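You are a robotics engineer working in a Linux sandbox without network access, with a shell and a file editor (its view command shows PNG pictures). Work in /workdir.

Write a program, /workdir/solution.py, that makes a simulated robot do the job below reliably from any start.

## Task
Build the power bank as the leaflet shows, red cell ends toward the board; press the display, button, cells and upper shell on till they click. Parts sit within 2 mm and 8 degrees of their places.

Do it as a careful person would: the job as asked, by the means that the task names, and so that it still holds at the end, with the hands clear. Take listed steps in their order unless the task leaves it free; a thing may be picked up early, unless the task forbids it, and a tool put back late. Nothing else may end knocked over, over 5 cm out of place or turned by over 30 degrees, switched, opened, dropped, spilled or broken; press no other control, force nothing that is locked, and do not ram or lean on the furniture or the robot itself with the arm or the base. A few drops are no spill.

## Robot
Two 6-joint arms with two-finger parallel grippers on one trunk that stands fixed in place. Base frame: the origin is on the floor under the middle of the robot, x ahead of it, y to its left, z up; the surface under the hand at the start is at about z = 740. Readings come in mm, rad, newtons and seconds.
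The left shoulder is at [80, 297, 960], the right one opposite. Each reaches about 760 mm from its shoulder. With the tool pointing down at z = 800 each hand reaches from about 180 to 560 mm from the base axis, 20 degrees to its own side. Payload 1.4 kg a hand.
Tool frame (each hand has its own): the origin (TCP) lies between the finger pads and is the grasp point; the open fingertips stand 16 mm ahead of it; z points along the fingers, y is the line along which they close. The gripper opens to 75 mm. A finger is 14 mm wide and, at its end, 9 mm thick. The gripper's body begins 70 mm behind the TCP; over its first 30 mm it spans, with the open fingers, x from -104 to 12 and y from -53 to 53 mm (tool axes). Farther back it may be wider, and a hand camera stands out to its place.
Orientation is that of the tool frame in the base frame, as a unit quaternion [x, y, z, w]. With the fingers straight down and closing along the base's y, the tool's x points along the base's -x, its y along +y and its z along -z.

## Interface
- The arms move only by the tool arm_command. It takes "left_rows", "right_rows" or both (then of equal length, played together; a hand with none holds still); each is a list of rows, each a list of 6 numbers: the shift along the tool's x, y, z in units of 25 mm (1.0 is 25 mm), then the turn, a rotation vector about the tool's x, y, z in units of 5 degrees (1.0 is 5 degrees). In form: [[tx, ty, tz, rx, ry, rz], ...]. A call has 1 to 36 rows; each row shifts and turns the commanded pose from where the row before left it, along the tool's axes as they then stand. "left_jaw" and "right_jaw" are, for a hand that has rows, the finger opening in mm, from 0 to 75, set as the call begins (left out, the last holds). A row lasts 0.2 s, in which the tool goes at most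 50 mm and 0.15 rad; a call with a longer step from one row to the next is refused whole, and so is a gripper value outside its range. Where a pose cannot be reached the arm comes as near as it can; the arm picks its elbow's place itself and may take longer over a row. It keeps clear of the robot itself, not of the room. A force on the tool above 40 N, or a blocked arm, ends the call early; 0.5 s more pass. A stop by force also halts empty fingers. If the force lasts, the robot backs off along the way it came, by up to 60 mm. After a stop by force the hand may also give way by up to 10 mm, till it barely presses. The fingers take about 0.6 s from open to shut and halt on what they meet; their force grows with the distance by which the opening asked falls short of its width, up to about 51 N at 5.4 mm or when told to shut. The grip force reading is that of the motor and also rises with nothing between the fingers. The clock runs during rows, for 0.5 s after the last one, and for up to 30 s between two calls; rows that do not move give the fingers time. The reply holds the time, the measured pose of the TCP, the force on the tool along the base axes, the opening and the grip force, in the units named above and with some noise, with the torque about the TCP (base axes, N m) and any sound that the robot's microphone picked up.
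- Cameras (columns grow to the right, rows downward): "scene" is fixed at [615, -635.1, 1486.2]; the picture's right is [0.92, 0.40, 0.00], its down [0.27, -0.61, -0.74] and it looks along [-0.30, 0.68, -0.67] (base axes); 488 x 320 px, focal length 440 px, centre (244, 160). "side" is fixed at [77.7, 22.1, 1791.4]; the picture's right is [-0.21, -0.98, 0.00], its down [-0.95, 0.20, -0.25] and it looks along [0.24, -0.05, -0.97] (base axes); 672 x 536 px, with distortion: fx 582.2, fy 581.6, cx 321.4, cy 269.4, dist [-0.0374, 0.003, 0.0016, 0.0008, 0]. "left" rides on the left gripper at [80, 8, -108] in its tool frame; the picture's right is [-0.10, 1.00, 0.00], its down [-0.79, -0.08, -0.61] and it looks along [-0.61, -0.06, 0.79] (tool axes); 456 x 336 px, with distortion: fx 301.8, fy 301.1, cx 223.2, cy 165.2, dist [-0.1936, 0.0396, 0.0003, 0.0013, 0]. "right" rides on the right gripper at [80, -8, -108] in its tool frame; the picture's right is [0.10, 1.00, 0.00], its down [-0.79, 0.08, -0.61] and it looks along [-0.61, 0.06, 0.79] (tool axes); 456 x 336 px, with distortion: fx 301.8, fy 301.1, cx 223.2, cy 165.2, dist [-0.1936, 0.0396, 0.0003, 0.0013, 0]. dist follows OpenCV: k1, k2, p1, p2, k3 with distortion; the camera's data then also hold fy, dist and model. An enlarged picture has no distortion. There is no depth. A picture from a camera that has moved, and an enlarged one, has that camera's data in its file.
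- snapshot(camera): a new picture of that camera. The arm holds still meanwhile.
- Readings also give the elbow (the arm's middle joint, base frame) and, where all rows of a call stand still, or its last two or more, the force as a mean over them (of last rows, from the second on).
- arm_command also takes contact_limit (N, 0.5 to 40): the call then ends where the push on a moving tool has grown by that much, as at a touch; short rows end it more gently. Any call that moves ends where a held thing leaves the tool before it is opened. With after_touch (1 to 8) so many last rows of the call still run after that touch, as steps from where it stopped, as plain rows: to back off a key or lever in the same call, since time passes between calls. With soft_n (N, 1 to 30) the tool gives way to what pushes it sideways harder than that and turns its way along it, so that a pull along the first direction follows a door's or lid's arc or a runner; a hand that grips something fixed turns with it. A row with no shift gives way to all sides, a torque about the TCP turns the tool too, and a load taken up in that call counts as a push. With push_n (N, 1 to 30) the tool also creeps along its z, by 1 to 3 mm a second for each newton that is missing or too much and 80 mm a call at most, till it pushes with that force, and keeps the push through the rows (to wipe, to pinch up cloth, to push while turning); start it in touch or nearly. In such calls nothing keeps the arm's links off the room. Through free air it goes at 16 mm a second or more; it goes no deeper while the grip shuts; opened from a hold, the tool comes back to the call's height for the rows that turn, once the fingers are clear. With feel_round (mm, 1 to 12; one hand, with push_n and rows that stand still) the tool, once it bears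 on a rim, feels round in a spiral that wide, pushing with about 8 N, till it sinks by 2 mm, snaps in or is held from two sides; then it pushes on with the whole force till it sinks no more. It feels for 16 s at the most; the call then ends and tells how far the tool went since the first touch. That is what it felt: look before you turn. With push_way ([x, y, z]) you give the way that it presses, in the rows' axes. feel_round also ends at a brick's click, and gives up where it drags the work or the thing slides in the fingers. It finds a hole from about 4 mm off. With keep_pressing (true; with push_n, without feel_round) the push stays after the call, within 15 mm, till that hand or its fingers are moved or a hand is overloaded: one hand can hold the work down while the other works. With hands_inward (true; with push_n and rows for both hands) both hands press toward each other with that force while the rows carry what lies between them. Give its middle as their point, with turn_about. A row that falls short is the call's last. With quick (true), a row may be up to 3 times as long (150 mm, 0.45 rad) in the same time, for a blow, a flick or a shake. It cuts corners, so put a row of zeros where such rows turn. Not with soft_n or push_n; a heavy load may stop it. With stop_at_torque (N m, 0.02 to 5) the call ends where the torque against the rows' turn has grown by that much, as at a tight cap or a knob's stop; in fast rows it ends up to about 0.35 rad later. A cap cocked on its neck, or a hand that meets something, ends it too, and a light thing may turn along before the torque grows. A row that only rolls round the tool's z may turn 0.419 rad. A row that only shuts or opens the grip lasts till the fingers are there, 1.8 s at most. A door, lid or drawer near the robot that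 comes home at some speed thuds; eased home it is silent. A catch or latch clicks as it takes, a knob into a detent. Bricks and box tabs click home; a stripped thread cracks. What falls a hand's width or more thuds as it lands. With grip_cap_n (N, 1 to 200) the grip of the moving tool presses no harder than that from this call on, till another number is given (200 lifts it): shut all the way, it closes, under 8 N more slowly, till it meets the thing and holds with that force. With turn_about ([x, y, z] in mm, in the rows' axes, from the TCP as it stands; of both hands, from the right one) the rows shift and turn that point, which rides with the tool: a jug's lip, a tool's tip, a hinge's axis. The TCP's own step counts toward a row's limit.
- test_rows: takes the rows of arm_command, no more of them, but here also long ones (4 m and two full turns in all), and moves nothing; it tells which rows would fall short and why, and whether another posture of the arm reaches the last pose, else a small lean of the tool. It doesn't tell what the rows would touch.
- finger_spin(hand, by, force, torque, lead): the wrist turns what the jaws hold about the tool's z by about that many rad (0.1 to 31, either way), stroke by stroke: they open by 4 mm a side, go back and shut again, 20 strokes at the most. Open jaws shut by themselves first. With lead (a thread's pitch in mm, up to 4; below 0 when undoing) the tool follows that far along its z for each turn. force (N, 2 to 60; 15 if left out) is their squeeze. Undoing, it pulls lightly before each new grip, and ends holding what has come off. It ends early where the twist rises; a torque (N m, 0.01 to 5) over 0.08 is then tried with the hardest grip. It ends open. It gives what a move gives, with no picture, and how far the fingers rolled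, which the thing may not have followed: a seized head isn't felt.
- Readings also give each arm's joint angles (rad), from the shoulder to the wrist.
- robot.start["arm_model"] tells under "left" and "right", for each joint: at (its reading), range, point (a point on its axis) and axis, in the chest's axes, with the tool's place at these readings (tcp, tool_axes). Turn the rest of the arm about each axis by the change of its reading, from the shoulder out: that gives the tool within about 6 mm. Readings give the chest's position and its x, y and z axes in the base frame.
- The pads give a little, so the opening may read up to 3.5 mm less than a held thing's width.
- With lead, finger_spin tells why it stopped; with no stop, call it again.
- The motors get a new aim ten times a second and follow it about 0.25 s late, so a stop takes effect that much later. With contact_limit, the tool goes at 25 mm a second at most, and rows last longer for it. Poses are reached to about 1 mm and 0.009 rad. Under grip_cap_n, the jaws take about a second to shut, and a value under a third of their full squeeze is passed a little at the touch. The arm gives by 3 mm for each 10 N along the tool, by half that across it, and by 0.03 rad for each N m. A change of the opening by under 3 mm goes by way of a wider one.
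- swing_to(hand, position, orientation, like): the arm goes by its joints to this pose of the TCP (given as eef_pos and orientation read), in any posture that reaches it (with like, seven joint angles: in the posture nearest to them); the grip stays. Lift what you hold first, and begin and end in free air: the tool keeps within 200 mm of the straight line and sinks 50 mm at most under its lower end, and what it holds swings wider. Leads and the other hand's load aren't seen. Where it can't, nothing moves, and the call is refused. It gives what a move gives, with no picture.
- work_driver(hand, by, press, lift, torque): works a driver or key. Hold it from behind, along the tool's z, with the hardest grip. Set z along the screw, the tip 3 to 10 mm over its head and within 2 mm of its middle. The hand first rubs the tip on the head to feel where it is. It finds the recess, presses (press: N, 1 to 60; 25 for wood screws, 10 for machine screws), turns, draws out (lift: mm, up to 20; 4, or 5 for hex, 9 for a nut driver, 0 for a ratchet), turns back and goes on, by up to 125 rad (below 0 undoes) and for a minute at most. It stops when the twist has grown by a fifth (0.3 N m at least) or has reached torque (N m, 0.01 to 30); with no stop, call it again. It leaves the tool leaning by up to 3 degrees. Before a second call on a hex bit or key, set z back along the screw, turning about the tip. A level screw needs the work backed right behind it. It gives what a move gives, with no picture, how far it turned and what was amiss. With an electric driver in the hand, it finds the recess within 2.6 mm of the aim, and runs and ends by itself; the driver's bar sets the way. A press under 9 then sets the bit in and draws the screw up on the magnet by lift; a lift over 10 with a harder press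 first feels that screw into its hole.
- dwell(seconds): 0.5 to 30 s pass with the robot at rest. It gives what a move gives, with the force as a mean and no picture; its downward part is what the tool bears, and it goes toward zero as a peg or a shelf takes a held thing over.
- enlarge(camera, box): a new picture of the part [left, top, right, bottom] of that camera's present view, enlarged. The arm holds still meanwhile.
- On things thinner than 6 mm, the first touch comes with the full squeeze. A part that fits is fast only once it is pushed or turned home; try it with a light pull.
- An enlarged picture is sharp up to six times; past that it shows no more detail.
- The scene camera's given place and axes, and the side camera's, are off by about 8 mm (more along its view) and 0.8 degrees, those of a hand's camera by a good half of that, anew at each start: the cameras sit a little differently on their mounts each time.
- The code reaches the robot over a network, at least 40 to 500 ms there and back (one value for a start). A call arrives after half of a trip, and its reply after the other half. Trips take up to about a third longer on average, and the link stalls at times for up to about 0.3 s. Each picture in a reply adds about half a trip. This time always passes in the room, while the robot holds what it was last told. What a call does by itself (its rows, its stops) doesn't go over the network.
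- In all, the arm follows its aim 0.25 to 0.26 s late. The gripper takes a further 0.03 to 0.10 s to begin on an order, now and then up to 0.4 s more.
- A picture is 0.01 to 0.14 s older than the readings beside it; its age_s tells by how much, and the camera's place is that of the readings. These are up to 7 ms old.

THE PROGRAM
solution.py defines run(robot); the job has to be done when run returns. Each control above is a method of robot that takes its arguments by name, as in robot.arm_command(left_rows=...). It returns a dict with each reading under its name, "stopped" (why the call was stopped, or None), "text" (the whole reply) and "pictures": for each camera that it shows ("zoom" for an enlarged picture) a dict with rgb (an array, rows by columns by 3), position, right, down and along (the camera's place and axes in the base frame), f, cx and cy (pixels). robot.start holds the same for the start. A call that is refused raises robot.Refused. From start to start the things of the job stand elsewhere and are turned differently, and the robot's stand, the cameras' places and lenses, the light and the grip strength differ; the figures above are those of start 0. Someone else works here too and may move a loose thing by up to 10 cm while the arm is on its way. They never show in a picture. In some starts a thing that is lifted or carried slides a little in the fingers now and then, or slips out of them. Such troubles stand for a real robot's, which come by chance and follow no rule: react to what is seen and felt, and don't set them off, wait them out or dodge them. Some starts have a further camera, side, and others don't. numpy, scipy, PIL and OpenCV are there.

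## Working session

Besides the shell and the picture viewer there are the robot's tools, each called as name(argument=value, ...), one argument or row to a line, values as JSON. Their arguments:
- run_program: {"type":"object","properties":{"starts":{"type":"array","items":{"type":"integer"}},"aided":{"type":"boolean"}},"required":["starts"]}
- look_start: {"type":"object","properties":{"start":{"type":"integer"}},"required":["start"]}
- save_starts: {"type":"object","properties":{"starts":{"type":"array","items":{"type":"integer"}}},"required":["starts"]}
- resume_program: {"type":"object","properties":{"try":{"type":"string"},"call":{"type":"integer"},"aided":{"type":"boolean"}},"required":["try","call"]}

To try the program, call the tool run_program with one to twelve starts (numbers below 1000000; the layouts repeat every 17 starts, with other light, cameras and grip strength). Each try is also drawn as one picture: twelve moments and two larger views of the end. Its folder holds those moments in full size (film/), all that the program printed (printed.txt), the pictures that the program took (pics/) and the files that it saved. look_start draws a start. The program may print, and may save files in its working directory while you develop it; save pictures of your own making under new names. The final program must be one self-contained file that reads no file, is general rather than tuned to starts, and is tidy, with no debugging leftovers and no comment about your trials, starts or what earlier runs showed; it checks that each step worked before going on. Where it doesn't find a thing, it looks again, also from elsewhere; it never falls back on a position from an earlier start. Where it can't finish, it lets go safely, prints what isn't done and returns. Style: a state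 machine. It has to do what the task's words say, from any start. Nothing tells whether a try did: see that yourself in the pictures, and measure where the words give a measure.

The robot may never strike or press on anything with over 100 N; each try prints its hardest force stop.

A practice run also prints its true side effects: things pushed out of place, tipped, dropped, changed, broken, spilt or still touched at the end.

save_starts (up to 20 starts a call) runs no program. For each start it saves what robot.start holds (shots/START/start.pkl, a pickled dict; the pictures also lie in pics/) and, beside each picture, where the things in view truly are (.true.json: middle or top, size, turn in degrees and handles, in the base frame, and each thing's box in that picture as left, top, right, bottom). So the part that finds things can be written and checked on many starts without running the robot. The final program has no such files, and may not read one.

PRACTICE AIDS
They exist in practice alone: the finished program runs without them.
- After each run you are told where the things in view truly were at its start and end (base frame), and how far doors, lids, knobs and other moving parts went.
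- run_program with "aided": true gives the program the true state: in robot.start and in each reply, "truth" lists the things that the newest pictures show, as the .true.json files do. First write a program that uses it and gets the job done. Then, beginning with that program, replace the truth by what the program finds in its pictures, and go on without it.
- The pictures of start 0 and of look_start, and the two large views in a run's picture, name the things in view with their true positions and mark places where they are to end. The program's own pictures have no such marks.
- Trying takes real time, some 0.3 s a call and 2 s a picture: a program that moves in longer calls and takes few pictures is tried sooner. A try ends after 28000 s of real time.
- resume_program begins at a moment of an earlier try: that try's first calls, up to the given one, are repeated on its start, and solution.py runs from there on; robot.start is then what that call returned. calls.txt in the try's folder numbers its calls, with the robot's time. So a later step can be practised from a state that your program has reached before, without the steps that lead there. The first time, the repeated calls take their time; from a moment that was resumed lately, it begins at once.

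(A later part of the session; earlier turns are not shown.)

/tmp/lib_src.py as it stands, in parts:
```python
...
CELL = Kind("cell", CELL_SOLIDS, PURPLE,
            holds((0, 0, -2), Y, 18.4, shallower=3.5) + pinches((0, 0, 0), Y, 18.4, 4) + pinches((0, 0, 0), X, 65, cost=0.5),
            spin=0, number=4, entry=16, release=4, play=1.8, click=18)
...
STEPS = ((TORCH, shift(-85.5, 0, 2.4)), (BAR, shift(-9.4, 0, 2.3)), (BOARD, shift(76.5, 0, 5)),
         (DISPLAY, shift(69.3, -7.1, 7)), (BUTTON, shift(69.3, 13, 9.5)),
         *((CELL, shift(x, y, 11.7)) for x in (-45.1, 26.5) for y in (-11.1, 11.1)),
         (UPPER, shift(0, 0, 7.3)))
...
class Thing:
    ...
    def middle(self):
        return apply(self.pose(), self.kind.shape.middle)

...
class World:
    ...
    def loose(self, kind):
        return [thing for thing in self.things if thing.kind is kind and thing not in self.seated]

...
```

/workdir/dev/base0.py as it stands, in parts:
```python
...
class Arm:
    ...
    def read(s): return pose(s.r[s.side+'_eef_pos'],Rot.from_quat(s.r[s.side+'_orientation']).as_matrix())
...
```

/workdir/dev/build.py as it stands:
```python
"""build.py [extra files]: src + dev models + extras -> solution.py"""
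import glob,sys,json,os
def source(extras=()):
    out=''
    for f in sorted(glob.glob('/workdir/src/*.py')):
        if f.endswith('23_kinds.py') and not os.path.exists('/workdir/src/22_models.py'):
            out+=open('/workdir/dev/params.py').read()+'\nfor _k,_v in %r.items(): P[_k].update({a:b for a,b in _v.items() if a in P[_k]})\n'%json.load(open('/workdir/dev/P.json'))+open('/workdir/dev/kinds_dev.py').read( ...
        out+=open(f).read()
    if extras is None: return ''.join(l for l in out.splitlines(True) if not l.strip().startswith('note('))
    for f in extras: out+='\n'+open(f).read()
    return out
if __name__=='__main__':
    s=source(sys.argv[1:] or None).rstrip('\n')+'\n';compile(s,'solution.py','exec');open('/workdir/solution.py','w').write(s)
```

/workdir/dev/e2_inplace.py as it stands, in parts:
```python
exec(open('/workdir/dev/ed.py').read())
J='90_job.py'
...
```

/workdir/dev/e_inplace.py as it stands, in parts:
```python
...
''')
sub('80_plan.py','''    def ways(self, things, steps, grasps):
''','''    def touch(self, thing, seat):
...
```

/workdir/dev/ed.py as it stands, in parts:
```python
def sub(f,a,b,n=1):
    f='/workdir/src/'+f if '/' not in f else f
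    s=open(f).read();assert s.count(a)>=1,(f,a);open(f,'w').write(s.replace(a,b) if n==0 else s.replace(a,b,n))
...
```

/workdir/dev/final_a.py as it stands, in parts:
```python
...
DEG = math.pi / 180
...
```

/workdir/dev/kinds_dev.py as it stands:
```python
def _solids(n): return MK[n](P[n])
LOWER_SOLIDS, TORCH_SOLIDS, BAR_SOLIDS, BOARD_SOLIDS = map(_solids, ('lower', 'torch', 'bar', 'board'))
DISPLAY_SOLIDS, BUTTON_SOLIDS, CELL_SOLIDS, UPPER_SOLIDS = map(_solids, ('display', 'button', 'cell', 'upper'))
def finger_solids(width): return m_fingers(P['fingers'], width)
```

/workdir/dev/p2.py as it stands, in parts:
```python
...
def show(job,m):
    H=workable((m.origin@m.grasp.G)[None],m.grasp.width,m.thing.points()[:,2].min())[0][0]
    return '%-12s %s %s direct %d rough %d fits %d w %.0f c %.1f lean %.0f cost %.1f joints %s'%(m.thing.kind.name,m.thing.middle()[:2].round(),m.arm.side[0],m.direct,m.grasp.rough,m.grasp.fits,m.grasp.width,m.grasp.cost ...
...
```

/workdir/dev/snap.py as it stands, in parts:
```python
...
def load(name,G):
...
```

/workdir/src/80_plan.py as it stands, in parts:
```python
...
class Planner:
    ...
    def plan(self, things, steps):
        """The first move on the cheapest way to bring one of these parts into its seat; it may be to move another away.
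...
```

run_program(
  starts=[429,514,548,565,582,599],
)

```text
start 429: the program ran to its end; ended at 162 s after 133 calls; force stops 0; side effects: none; picture: runs/053_start429/film.png
truly, at the start (base frame, mm): white lower shell middle [429.0, 41.0, 747.0], turned -131.0 degrees; black contact bar middle [477.0, -11.0, 751.0], turned 106.0 degrees; yellow torch module middle [300.0, -179.0, 748.0], turned 48.0 degrees; green charger board middle [458.0, -85.0, 747.0], turned -76.0 degrees; blue charge display middle [649.0, -68.0, 747.0], turned 169.0 degrees; red button cap middle [360.0, -63.0, 748.0], turned 35.0 degrees; purple cell middle [503.0, 203.0, 749.0], turned 100.0 degrees; purple cell middle [700.0, 50.0, 752.0], turned 51.0 degrees; purple cell middle [588.0, -96.0, 752.0], turned -108.0 degrees; purple cell middle [273.0, -24.0, 749.0], turned 87.0 degrees; grey upper shell middle [657.0, 209.0, 748.0], turned 147.0 degrees; red banana plug middle [168.0, -369.0, 745.0], turned -135.0 degrees; red banana plug middle [213.0, -324.0, 745.0], turned -135.0 degrees; wiring chart middle [292.0, -731.0, 873.0], turned -135.0 degrees; red test lead middle [113.0, -269.0, 743.0]
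truly, at the end (base frame, mm): white lower shell middle [429.0, 41.0, 747.0], turned -131.0 degrees; black contact bar middle [477.0, -11.0, 751.0], turned 106.0 degrees; yellow torch module middle [300.0, -179.0, 748.0], turned 48.0 degrees; green charger board middle [458.0, -85.0, 747.0], turned -76.0 degrees; blue charge display middle [649.0, -68.0, 747.0], turned 169.0 degrees; red button cap middle [360.0, -63.0, 748.0], turned 35.0 degrees; purple cell middle [503.0, 203.0, 749.0], turned 100.0 degrees; purple cell middle [374.0, 118.0, 749.0], turned 31.0 degrees; purple cell middle [588.0, -96.0, 752.0], turned -108.0 degrees; purple cell middle [273.0, -24.0, 749.0], turned 87.0 degrees; grey upper shell middle [657.0, 209.0, 748.0], turned 147.0 degrees; red banana plug middle [213.0, -324.0, 745.0], turned -135.0 degrees; red banana plug middle [168.0, -369.0, 745.0], turned -135.0 degrees
Not done, as None. Still to be fitted: torch, contact bar, board, display, button, cell, cell, cell, cell, upper shell.

start 514: the program ran to its end; ended at 156 s after 132 calls; force stops 0; side effects: none; picture: runs/053_start514/film.png
truly, at the start (base frame, mm): white lower shell middle [429.0, 41.0, 747.0], turned -131.0 degrees; black contact bar middle [477.0, -11.0, 751.0], turned 106.0 degrees; yellow torch module middle [300.0, -179.0, 748.0], turned 48.0 degrees; green charger board middle [458.0, -85.0, 747.0], turned -76.0 degrees; blue charge display middle [649.0, -68.0, 747.0], turned 169.0 degrees; red button cap middle [360.0, -63.0, 748.0], turned 35.0 degrees; purple cell middle [503.0, 203.0, 749.0], turned 100.0 degrees; purple cell middle [700.0, 50.0, 752.0], turned 51.0 degrees; purple cell middle [588.0, -96.0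, 752.0], turned -108.0 degrees; purple cell middle [273.0, -24.0, 749.0], turned 87.0 degrees; grey upper shell middle [657.0, 209.0, 748.0], turned 147.0 degrees; red banana plug middle [213.0, -324.0, 745.0], turned -135.0 degrees; red test lead middle [113.0, -269.0, 743.0]; red banana plug middle [168.0, -369.0, 745.0], turned -135.0 degrees; leaflet middle [721.0, -208.0, 873.0], turned -129.0 degrees
truly, at the end (base frame, mm): white lower shell middle [429.0, 41.0, 747.0], turned -131.0 degrees; black contact bar middle [477.0, -11.0, 751.0], turned 106.0 degrees; yellow torch module middle [300.0, -179.0, 748.0], turned 48.0 degrees; green charger board middle [458.0, -85.0, 747.0], turned -76.0 degrees; blue charge display middle [649.0, -68.0, 747.0], turned 169.0 degrees; red button cap middle [360.0, -63.0, 748.0], turned 35.0 degrees; purple cell middle [503.0, 203.0, 749.0], turned 100.0 degrees; purple cell middle [387.0, 115.0, 749.0], turned 30.0 degrees; purple cell middle [588.0, -96.0, 752.0], turned -108.0 degrees; purple cell middle [273.0, -24.0, 749.0], turned 87.0 degrees; grey upper shell middle [657.0, 209.0, 748.0], turned 147.0 degrees; red banana plug middle [213.0, -324.0, 745.0], turned -135.0 degrees; red banana plug middle [168.0, -369.0, 745.0], turned -135.0 degrees
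Not done, as None. Still to be fitted: torch, contact bar, board, display, button, cell, cell, cell, cell, upper shell.

start 548: the program ran to its end; ended at 224 s after 141 calls; force stops 0; side effects: none; picture: runs/053_start548/film.png
truly, at the start (base frame, mm): white lower shell middle [429.0, 41.0, 747.0], turned -131.0 degrees; black contact bar middle [477.0, -11.0, 751.0], turned 106.0 degrees; yellow torch module middle [300.0, -179.0, 748.0], turned 48.0 degrees; green charger board middle [458.0, -85.0, 747.0], turned -76.0 degrees; blue charge display middle [649.0, -68.0, 747.0], turned 169.0 degrees; red button cap middle [360.0, -63.0, 748.0], turned 35.0 degrees; purple cell middle [503.0, 203.0, 749.0], turned 100.0 degrees; purple cell middle [700.0, 50.0, 752.0], turned 51.0 degrees; purple cell middle [588.0, -96.0, 752.0], turned -108.0 degrees; purple cell middle [273.0, -24.0, 749.0], turned 87.0 degrees; grey upper shell middle [657.0, 209.0, 748.0], turned 147.0 degrees; red banana plug middle [213.0, -324.0, 745.0], turned -135.0 degrees; red test lead middle [113.0, -269.0, 743.0]; red banana plug middle [168.0, -369.0, 745.0], turned -135.0 degrees; leaflet middle [721.0, -208.0, 873.0], turned -129.0 degrees
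truly, at the end (base frame, mm): white lower shell middle [429.0, 41.0, 747.0], turned -131.0 degrees; black contact bar middle [477.0, -11.0, 751.0], turned 106.0 degrees; yellow torch module middle [300.0, -179.0, 748.0], turned 48.0 degrees; green charger board middle [458.0, -85.0, 747.0], turned -76.0 degrees; blue charge display middle [649.0, -68.0, 747.0], turned 169.0 degrees; red button cap middle [360.0, -63.0, 748.0], turned 35.0 degrees; purple cell middle [503.0, 203.0, 749.0], turned 100.0 degrees; purple cell middle [385.0, 116.0, 749.0], turned 32.0 degrees; purple cell middle [588.0, -96.0, 752.0], turned -108.0 degrees; purple cell middle [273.0, -24.0, 749.0], turned 87.0 degrees; grey upper shell middle [657.0, 209.0, 748.0], turned 147.0 degrees; red banana plug middle [213.0, -324.0, 745.0], turned -135.0 degrees; red banana plug middle [168.0, -369.0, 745.0], turned -135.0 degrees
Not done, as None. Still to be fitted: torch, contact bar, board, display, button, cell, cell, cell, cell, upper shell.

start 565: the program ran to its end; ended at 236 s after 165 calls; force stops 0; side effects: none; picture: runs/053_start565/film.png
truly, at the start (base frame, mm): white lower shell middle [429.0, 41.0, 747.0], turned -131.0 degrees; black contact bar middle [477.0, -11.0, 751.0], turned 106.0 degrees; yellow torch module middle [300.0, -179.0, 748.0], turned 48.0 degrees; green charger board middle [458.0, -85.0, 747.0], turned -76.0 degrees; blue charge display middle [649.0, -68.0, 747.0], turned 169.0 degrees; red button cap middle [360.0, -63.0, 748.0], turned 35.0 degrees; purple cell middle [503.0, 203.0, 749.0], turned 100.0 degrees; purple cell middle [700.0, 50.0, 752.0], turned 51.0 degrees; purple cell middle [588.0, -96.0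, 752.0], turned -108.0 degrees; purple cell middle [273.0, -24.0, 749.0], turned 87.0 degrees; grey upper shell middle [657.0, 209.0, 748.0], turned 147.0 degrees; red banana plug middle [213.0, -324.0, 745.0], turned -135.0 degrees; red test lead middle [113.0, -269.0, 743.0]; red banana plug middle [168.0, -369.0, 745.0], turned -135.0 degrees; leaflet middle [721.0, -208.0, 873.0], turned -129.0 degrees
truly, at the end (base frame, mm): white lower shell middle [429.0, 41.0, 747.0], turned -131.0 degrees; black contact bar middle [477.0, -11.0, 751.0], turned 106.0 degrees; yellow torch module middle [300.0, -179.0, 748.0], turned 48.0 degrees; green charger board middle [458.0, -85.0, 747.0], turned -76.0 degrees; blue charge display middle [649.0, -68.0, 747.0], turned 169.0 degrees; red button cap middle [360.0, -63.0, 748.0], turned 35.0 degrees; purple cell middle [503.0, 203.0, 749.0], turned 100.0 degrees; purple cell middle [381.0, 110.0, 749.0], turned 31.0 degrees; purple cell middle [588.0, -96.0, 752.0], turned -108.0 degrees; purple cell middle [273.0, -24.0, 749.0], turned 87.0 degrees; grey upper shell middle [657.0, 209.0, 748.0], turned 147.0 degrees; red banana plug middle [213.0, -324.0, 745.0], turned -135.0 degrees; red banana plug middle [168.0, -369.0, 745.0], turned -135.0 degrees
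Not done, as None. Still to be fitted: torch, contact bar, board, display, button, cell, cell, cell, cell, upper shell.

start 582: the program ran to its end; ended at 170 s after 142 calls; force stops 0; side effects: none; picture: runs/053_start582/film.png
truly, at the start (base frame, mm): white lower shell middle [429.0, 41.0, 747.0], turned -131.0 degrees; black contact bar middle [477.0, -11.0, 751.0], turned 106.0 degrees; yellow torch module middle [300.0, -179.0, 748.0], turned 48.0 degrees; green charger board middle [458.0, -85.0, 747.0], turned -76.0 degrees; blue charge display middle [649.0, -68.0, 747.0], turned 169.0 degrees; red button cap middle [360.0, -63.0, 748.0], turned 35.0 degrees; purple cell middle [503.0, 203.0, 749.0], turned 100.0 degrees; purple cell middle [700.0, 50.0, 752.0], turned 51.0 degrees; purple cell middle [588.0, -96.0, 752.0], turned -108.0 degrees; purple cell middle [273.0, -24.0, 749.0], turned 87.0 degrees; grey upper shell middle [657.0, 209.0, 748.0], turned 147.0 degrees; red banana plug middle [213.0, -324.0, 745.0], turned -135.0 degrees; red test lead middle [113.0, -269.0, 743.0]; red banana plug middle [168.0, -369.0, 745.0], turned -135.0 degrees; leaflet middle [721.0, -208.0, 873.0], turned -129.0 degrees
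truly, at the end (base frame, mm): white lower shell middle [429.0, 41.0, 747.0], turned -131.0 degrees; black contact bar middle [477.0, -11.0, 751.0], turned 106.0 degrees; yellow torch module middle [300.0, -179.0, 748.0], turned 48.0 degrees; green charger board middle [458.0, -85.0, 747.0], turned -76.0 degrees; blue charge display middle [649.0, -68.0, 747.0], turned 169.0 degrees; red button cap middle [360.0, -63.0, 748.0], turned 35.0 degrees; purple cell middle [503.0, 203.0, 749.0], turned 100.0 degrees; purple cell middle [385.0, 115.0, 749.0], turned 30.0 degrees; purple cell middle [588.0, -96.0, 752.0], turned -108.0 degrees; purple cell middle [273.0, -24.0, 749.0], turned 87.0 degrees; grey upper shell middle [657.0, 209.0, 748.0], turned 147.0 degrees; red banana plug middle [213.0, -324.0, 745.0], turned -135.0 degrees; red banana plug middle [168.0, -369.0, 745.0], turned -135.0 degrees
Not done, as None. Still to be fitted: torch, contact bar, board, display, button, cell, cell, cell, cell, upper shell.

start 599: the program ran to its end; ended at 169 s after 156 calls; force stops 0; side effects: none; picture: runs/053_start599/film.png
truly, at the start (base frame, mm): white lower shell middle [429.0, 41.0, 747.0], turned -131.0 degrees; black contact bar middle [477.0, -11.0, 751.0], turned 106.0 degrees; yellow torch module middle [300.0, -179.0, 748.0], turned 48.0 degrees; green charger board middle [458.0, -85.0, 747.0], turned -76.0 degrees; blue charge display middle [649.0, -68.0, 747.0], turned 169.0 degrees; red button cap middle [360.0, -63.0, 748.0], turned 35.0 degrees; purple cell middle [503.0, 203.0, 749.0], turned 100.0 degrees; purple cell middle [700.0, 50.0, 752.0], turned 51.0 degrees; purple cell middle [588.0, -96.0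, 752.0], turned -108.0 degrees; purple cell middle [273.0, -24.0, 749.0], turned 87.0 degrees; grey upper shell middle [657.0, 209.0, 748.0], turned 147.0 degrees; red banana plug middle [213.0, -324.0, 745.0], turned -135.0 degrees; red test lead middle [113.0, -269.0, 743.0]; red banana plug middle [168.0, -369.0, 745.0], turned -135.0 degrees
truly, at the end (base frame, mm): white lower shell middle [429.0, 41.0, 747.0], turned -131.0 degrees; black contact bar middle [477.0, -11.0, 751.0], turned 106.0 degrees; yellow torch module middle [300.0, -179.0, 748.0], turned 48.0 degrees; green charger board middle [458.0, -85.0, 747.0], turned -76.0 degrees; blue charge display middle [649.0, -68.0, 747.0], turned 169.0 degrees; red button cap middle [360.0, -63.0, 748.0], turned 35.0 degrees; purple cell middle [503.0, 203.0, 749.0], turned 100.0 degrees; purple cell middle [386.0, 113.0, 749.0], turned 31.0 degrees; purple cell middle [588.0, -96.0, 752.0], turned -108.0 degrees; purple cell middle [273.0, -24.0, 749.0], turned 87.0 degrees; grey upper shell middle [657.0, 209.0, 748.0], turned 147.0 degrees; red banana plug middle [213.0, -324.0, 745.0], turned -135.0 degrees; red banana plug middle [168.0, -369.0, 745.0], turned -135.0 degrees
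Not done, as None. Still to be fitted: torch, contact bar, board, display, button, cell, cell, cell, cell, upper shell.
```

```bash
cd /workdir; for s in 429 514 548 565 582 599; do echo == $s; grep "MOVE\|at grip\|width\|TIP\|REFUS\|REPLY" runs/053_start$s/notes.txt | cut -c1-130 | awk '!/TIP/ || !t++'; done; python3 dev/build.py; diff dev/final_a.py solution.py
```

```text
== 429
98 MOVE cell right r False 57.60
110 at grip [-0.7 1.6 2.4 | 0.3 -0.4 0.2]
112 width 17.70
115   TIP [-21.8, 0.1, 0.4]
== 514
100 MOVE cell right r False 57.73
111 at grip [-0.3 -0.2 -0.0 | 0.2 0.1 0.2]
113 width 17.30
116   TIP [-22.9, -0.4, 5.4]
== 548
101 MOVE cell right r False 73.07
115 at grip [0.6 -0.2 -2.2 | -0.1 0.7 -0.0]
117 width 17.80
120   TIP [-29.4, -0.0, 2.8]
== 565
125 MOVE cell right r False 71.44
144 at grip [1.2 -0.2 2.2 | 0.1 -0.2 0.2]
146 width 17.30
149   TIP [-26.3, -0.1, 0.5]
== 582
107 MOVE cell right r False 57.55
120 at grip [3.4 2.2 1.4 | 0.1 0.3 0.2]
122 width 17.20
125   TIP [-24.3, -0.3, 0.1]
== 599
121 MOVE cell right r False 69.77
133 at grip [1.6 0.8 1.9 | 0.1 -0.1 0.1]
135 width 17.20
138   TIP [-26.2, -0.0, -0.7]
1716c1716,1717
<     cannot, a long, thin part can still be caught by its nearest corner.
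---
>     cannot, a long, thin part can still be caught by its nearest corner. A cell that lies across the fingers may be driven
>     away as it turns.
1732a1734
>         risk += 15 * (thing.kind is CELL and np.ptp(y) > 50)
```

```bash
cd /workdir && grep "MOVE cell .* r " runs/03[6-9]_*/notes.txt runs/04[0-7]_*/notes.txt | cut -c1-100; awk '$1>=735 && $1<=775' runs/036_start208/notes.txt | grep -v " see " | cut -c1-150 | head -20; sed -n 1708,1737p solution.py
```

```text
runs/036_start208/notes.txt:670 MOVE cell left r False 58.31
runs/036_start208/notes.txt:749 MOVE cell left r False 15.08
runs/036_start210/notes.txt:728 MOVE cell left r False 14.58
runs/036_start211/notes.txt:1102 MOVE cell left r False 12.66
runs/036_start217/notes.txt:469 MOVE cell right r False 17.63
runs/036_start217/notes.txt:547 MOVE cell right r False 13.77
runs/037_start225/notes.txt:560 MOVE cell left r False 56.61
runs/037_start228/notes.txt:664 MOVE cell left r False 12.13
runs/040_start227/notes.txt:743 MOVE cell left r False 13.77
runs/040_start234/notes.txt:527 MOVE cell right r False 17.73
runs/042_start14/notes.txt:331 MOVE cell left r False 38.97
runs/042_start9/notes.txt:651 MOVE cell right r False 26.86
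runs/042_start9/notes.txt:669 MOVE cell right r False 25.54
runs/043_start13/notes.txt:332 MOVE cell right r False 17.76
runs/043_start13/notes.txt:348 MOVE cell right r False 20.71
runs/044_start10/notes.txt:267 MOVE cell left r False 19.65
runs/044_start12/notes.txt:429 MOVE cell left r False 16.42
runs/044_start3/notes.txt:419 MOVE cell left r False 19.19
runs/045_start242/notes.txt:593 MOVE cell left r False 58.52
runs/045_start245/notes.txt:1322 MOVE cell left r False 12.04
runs/046_start194/notes.txt:606 MOVE cell left r False 12.12
runs/046_start245/notes.txt:666 MOVE cell left r False 12.45
runs/046_start251/notes.txt:639 MOVE cell right r False 17.91
runs/046_start251/notes.txt:653 MOVE cell right r False 20.89
runs/046_start262/notes.txt:865 MOVE cell left r False 11.07
runs/046_start279/notes.txt:711 MOVE cell left r False 12.33
runs/047_start296/notes.txt:766 MOVE cell left r False 12.21
runs/047_start313/notes.txt:658 MOVE cell left r False 12.40
runs/047_start330/notes.txt:794 MOVE cell left r False 12.41
736 align 0 1.25 [-0.7 1.0 -3.6 | 0.0 0.1 0.1]
739 at grip [-0.7 2.0 1.6 | -0.2 0.1 0.0]
740 width 17.50
742 in hand [1.2, -0.0, -2.2] [0.0, -0.7, -0.1] 12.79
744 REPLY stopped in row 11 (left hand): the held thing left the tool; the commanded pose is now the measured one ['stopped in row 11 (left hand): the
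749   rec cell True 0.83 0.74 52 1.00 [380.0, 28.1, 750.9] [-0.0, -0.0, -1.0]
749   rec cell* True 0.87 0.95 89 1.00 [384.5, 27.9, 759.3] [-0.0, -0.0, -1.0]
749 MOVE cell left r False 15.08
754   rec cell False 0.44 0.34 16 0.90 [391.5, 2.5, 748.6] [-0.0, -0.0, -1.0]
754   rec cell* False 0.79 0.56 50 0.92 [388.4, 16.3, 754.2] [-0.0, -0.0, -1.0]
756 align 0 2.96 [3.3 2.2 1.9 | -0.1 0.1 0.2]
758 align 1 0.78 [-0.4 -0.7 -0.2 | 0.1 -0.1 -0.1]
762 at grip [-1.4 0.4 1.8 | -0.1 -0.3 -0.1]
764 width 17.60
766 in hand [0.3, 3.5, -2.9] [-5.5, 0.5, -9.3] 
770 in hand [1.6, 3.6, -3.4] [-5.5, -0.2, -9.6] 
    return np.clip(BEAM.high[0] + 6 - points[..., 0] - share.clip(0, 1) * (eyes - points)[:, 0], 0, None)


def rough_grasps(thing, arm):
    """Grasps for where the hand can only just get to a part: far out, or close by the robot's beam. They are not square
    to the part, which turns as the fingers shut.

    The fingertips should go some way past its widest place, or it may be squeezed out ahead of them. Where they
    cannot, a long, thin part can still be caught by its nearest corner. A cell that lies across the fingers may be driven
    away as it turns.
    """
    T, points = thing.pose(), thing.points()
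    bearing, tall = heading(thing.middle() - SHOULDER * (1, arm.sign, 1)), np.ptp(points[:, 2])
    depths, grasps = (6, 9, 13, 20) + (0,) * (thing.kind.spin is None), []
    for yaw, lean, depth in itertools.product(np.arange(-36, 37, 6), np.array([-26, 30, 42, 50, 55]) * DEG, depths):
        frame, sine = turn(Z, (bearing if lean > 0 else math.pi) + yaw * DEG), abs(math.sin(lean))
        x, y, z = apply(inv(frame), points).T
        across = (y.min() + y.max()) / 2
        widest = x[np.abs(y - across) > np.ptp(y) / 2 - 0.3].min()
        front = min(widest + depth, x.mean() + 12) if depth else x.min() + 9
        height = max(min(8 + 4 * (lean > CAMERA_LEAN + 0.05), 0.7 * tall), FINGER_WIDTH / 2 * sine + 1)
        corner = min((tall - 2 - height) / sine, FINGER_WIDTH / 2) * math.cos(lean)
        tips = hand_pose((front - corner, across, z.min() + height), math.pi * (lean < 0), lean)
        G = inv(T) @ frame @ tips @ shift(*-FINGERTIP)
        skew = math.acos(min(np.abs(G[:3, 1]).max(), 1))
        risk = 500 / depth ** 2 if depth else 30 - min(np.ptp(y) / 4, x.mean() - x.min())
        risk += 15 * (thing.kind is CELL and np.ptp(y) > 50)
        grasps.append(Grasp(G, np.ptp(y), False, 5 * skew + risk + max(np.ptp(y) - 60, 0) / 2, True))
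    return grasps
```

```bash
cd /workdir && python3 - <<'E'
exec(open('dev/ed.py').read())
sub('80_plan.py','''    The fingertips should go some way past its widest place, or it may be squeezed out ahead of them. Where they
    cannot, a long, thin part can still be caught by its nearest corner. A cell that lies across the fingers may be driven
    away as it turns.
''','''    The fingertips should go some way past its widest place, or it may be squeezed out ahead of them, most of all a cell
    that lies across them. Where they cannot, a long, thin part can still be caught by its nearest corner.
''')
sub('80_plan.py','thing.kind is CELL and np.ptp(y) > 50)','thing.kind is CELL and np.ptp(y) > 50 and depth < 10)')
E
L=""; for r in 052_start480 052_start446 052_start463 052_start497 053_start514 053_start548 053_start565 053_start599 053_start429 053_start582; do n=$(grep "MOVE cell" runs/$r/notes.txt | head -1 | cut -d' ' -f1); python3 dev/snap.py $r $n >/dev/null 2>&1 & L="$L ${r}_$n"; done; wait; cat > dev/t61.py <<'E'
exec(open('/workdir/dev/p2.py').read().split("if __name__")[0])
for name in sys.argv[1:]:
    job=snap.load(name,globals());cell=max([t for t in job.world.loose(CELL) if t.known],key=lambda t:t.middle()[0])
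    print(name,show(job,job.planner.plan([cell],STEPS[8:])))
E
python3 dev/t61.py $L | cut -c1-170
```

```text
052_start480_105 cell         [693.  45.] r direct 0 rough 1 fits 0 w 40 c 8.0 lean 54 cost 52.9 joints [0.77 0.07 0.  ]
052_start446_101 cell         [696.  43.] r direct 0 rough 1 fits 0 w 40 c 8.1 lean 54 cost 53.4 joints [0.75 0.08 0.  ]
052_start463_113 cell         [700.  47.] r direct 0 rough 1 fits 0 w 35 c 15.3 lean 54 cost 65.9 joints [ 0.72  0.1  -0.08]
052_start497_106 cell         [700.  49.] r direct 0 rough 1 fits 0 w 35 c 7.6 lean 54 cost 54.8 joints [ 0.65  0.14 -0.08]
053_start514_100 cell         [698.  49.] r direct 0 rough 1 fits 0 w 40 c 8.1 lean 54 cost 57.8 joints [0.67 0.12 0.  ]
053_start548_101 cell         [702.  52.] l direct 0 rough 1 fits 0 w 65 c 7.8 lean 54 cost 56.6 joints [ 0.87  0.03 -0.15]
053_start565_125 cell         [701.  52.] l direct 0 rough 1 fits 0 w 65 c 7.8 lean 54 cost 56.9 joints [ 0.89  0.03 -0.15]
053_start599_121 cell         [706.  50.] r direct 0 rough 1 fits 0 w 35 c 15.3 lean 54 cost 69.8 joints [ 0.59  0.17 -0.08]
053_start429_98 cell         [699.  50.] l direct 0 rough 1 fits 0 w 65 c 7.8 lean 54 cost 53.0 joints [ 0.9   0.02 -0.15]
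053_start582_107 cell         [702.  48.] l direct 0 rough 1 fits 0 w 65 c 7.8 lean 54 cost 56.9 joints [ 0.86  0.04 -0.15]
```

```bash
cd /workdir && python3 - <<'E'
exec(open('dev/ed.py').read())
sub('80_plan.py','''    The fingertips should go some way past its widest place, or it may be squeezed out ahead of them, most of all a cell
    that lies across them. Where they cannot, a long, thin part can still be caught by its nearest corner.
''','''    The fingertips should go some way past its widest place, or it may be squeezed out ahead of them, most of all a cell
    that lies across low fingers. Where they cannot, a long, thin part can still be caught by its nearest corner.
''')
sub('80_plan.py','np.ptp(y) > 50 and depth < 10)','np.ptp(y) > 50 and lean > 45 * DEG)')
E
python3 dev/t61.py 052_start480_105 052_start446_101 052_start463_113 052_start497_106 053_start514_100 053_start548_101 053_start565_125 053_start599_121 053_start429_98 053_start582_107 050_start429_114 | cut -c1-170; python3 dev/build.py && python3 -c "import solution" && diff dev/final_a.py solution.py; cp solution.py dev/final_b.py; rm -rf dev/src053; cp -r src dev/src053
```

```text
052_start480_105 cell         [693.  45.] r direct 0 rough 1 fits 0 w 40 c 8.0 lean 54 cost 52.9 joints [0.77 0.07 0.  ]
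052_start446_101 cell         [696.  43.] r direct 0 rough 1 fits 0 w 40 c 8.1 lean 54 cost 53.4 joints [0.75 0.08 0.  ]
052_start463_113 cell         [700.  47.] r direct 0 rough 1 fits 0 w 35 c 15.3 lean 54 cost 65.9 joints [ 0.72  0.1  -0.08]
052_start497_106 cell         [700.  49.] r direct 0 rough 1 fits 0 w 35 c 7.6 lean 54 cost 54.8 joints [ 0.65  0.14 -0.08]
053_start514_100 cell         [698.  49.] r direct 0 rough 1 fits 0 w 40 c 8.1 lean 54 cost 57.8 joints [0.67 0.12 0.  ]
053_start548_101 cell         [702.  52.] r direct 0 rough 1 fits 0 w 35 c 15.3 lean 54 cost 73.1 joints [ 0.63  0.14 -0.08]
053_start565_125 cell         [701.  52.] r direct 0 rough 1 fits 0 w 35 c 15.3 lean 54 cost 71.5 joints [ 0.66  0.13 -0.08]
053_start599_121 cell         [706.  50.] r direct 0 rough 1 fits 0 w 35 c 15.3 lean 54 cost 69.8 joints [ 0.59  0.17 -0.08]
053_start429_98 cell         [699.  50.] r direct 0 rough 1 fits 0 w 41 c 8.1 lean 54 cost 57.6 joints [0.63 0.14 0.  ]
053_start582_107 cell         [702.  48.] r direct 0 rough 1 fits 0 w 35 c 7.6 lean 54 cost 57.5 joints [ 0.61  0.16 -0.08]
050_start429_114 cell         [703.  53.] r direct 0 rough 1 fits 0 w 35 c 15.3 lean 54 cost 69.7 joints [ 0.61  0.16 -0.08]
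1715,1716c1715,1716
<     The fingertips should go some way past its widest place, or it may be squeezed out ahead of them. Where they
<     cannot, a long, thin part can still be caught by its nearest corner.
---
>     The fingertips should go some way past its widest place, or it may be squeezed out ahead of them, most of all a cell
>     that lies across low fingers. Where they cannot, a long, thin part can still be caught by its nearest corner.
1732a1733
>         risk += 15 * (thing.kind is CELL and np.ptp(y) > 50 and lean > 45 * DEG)
```

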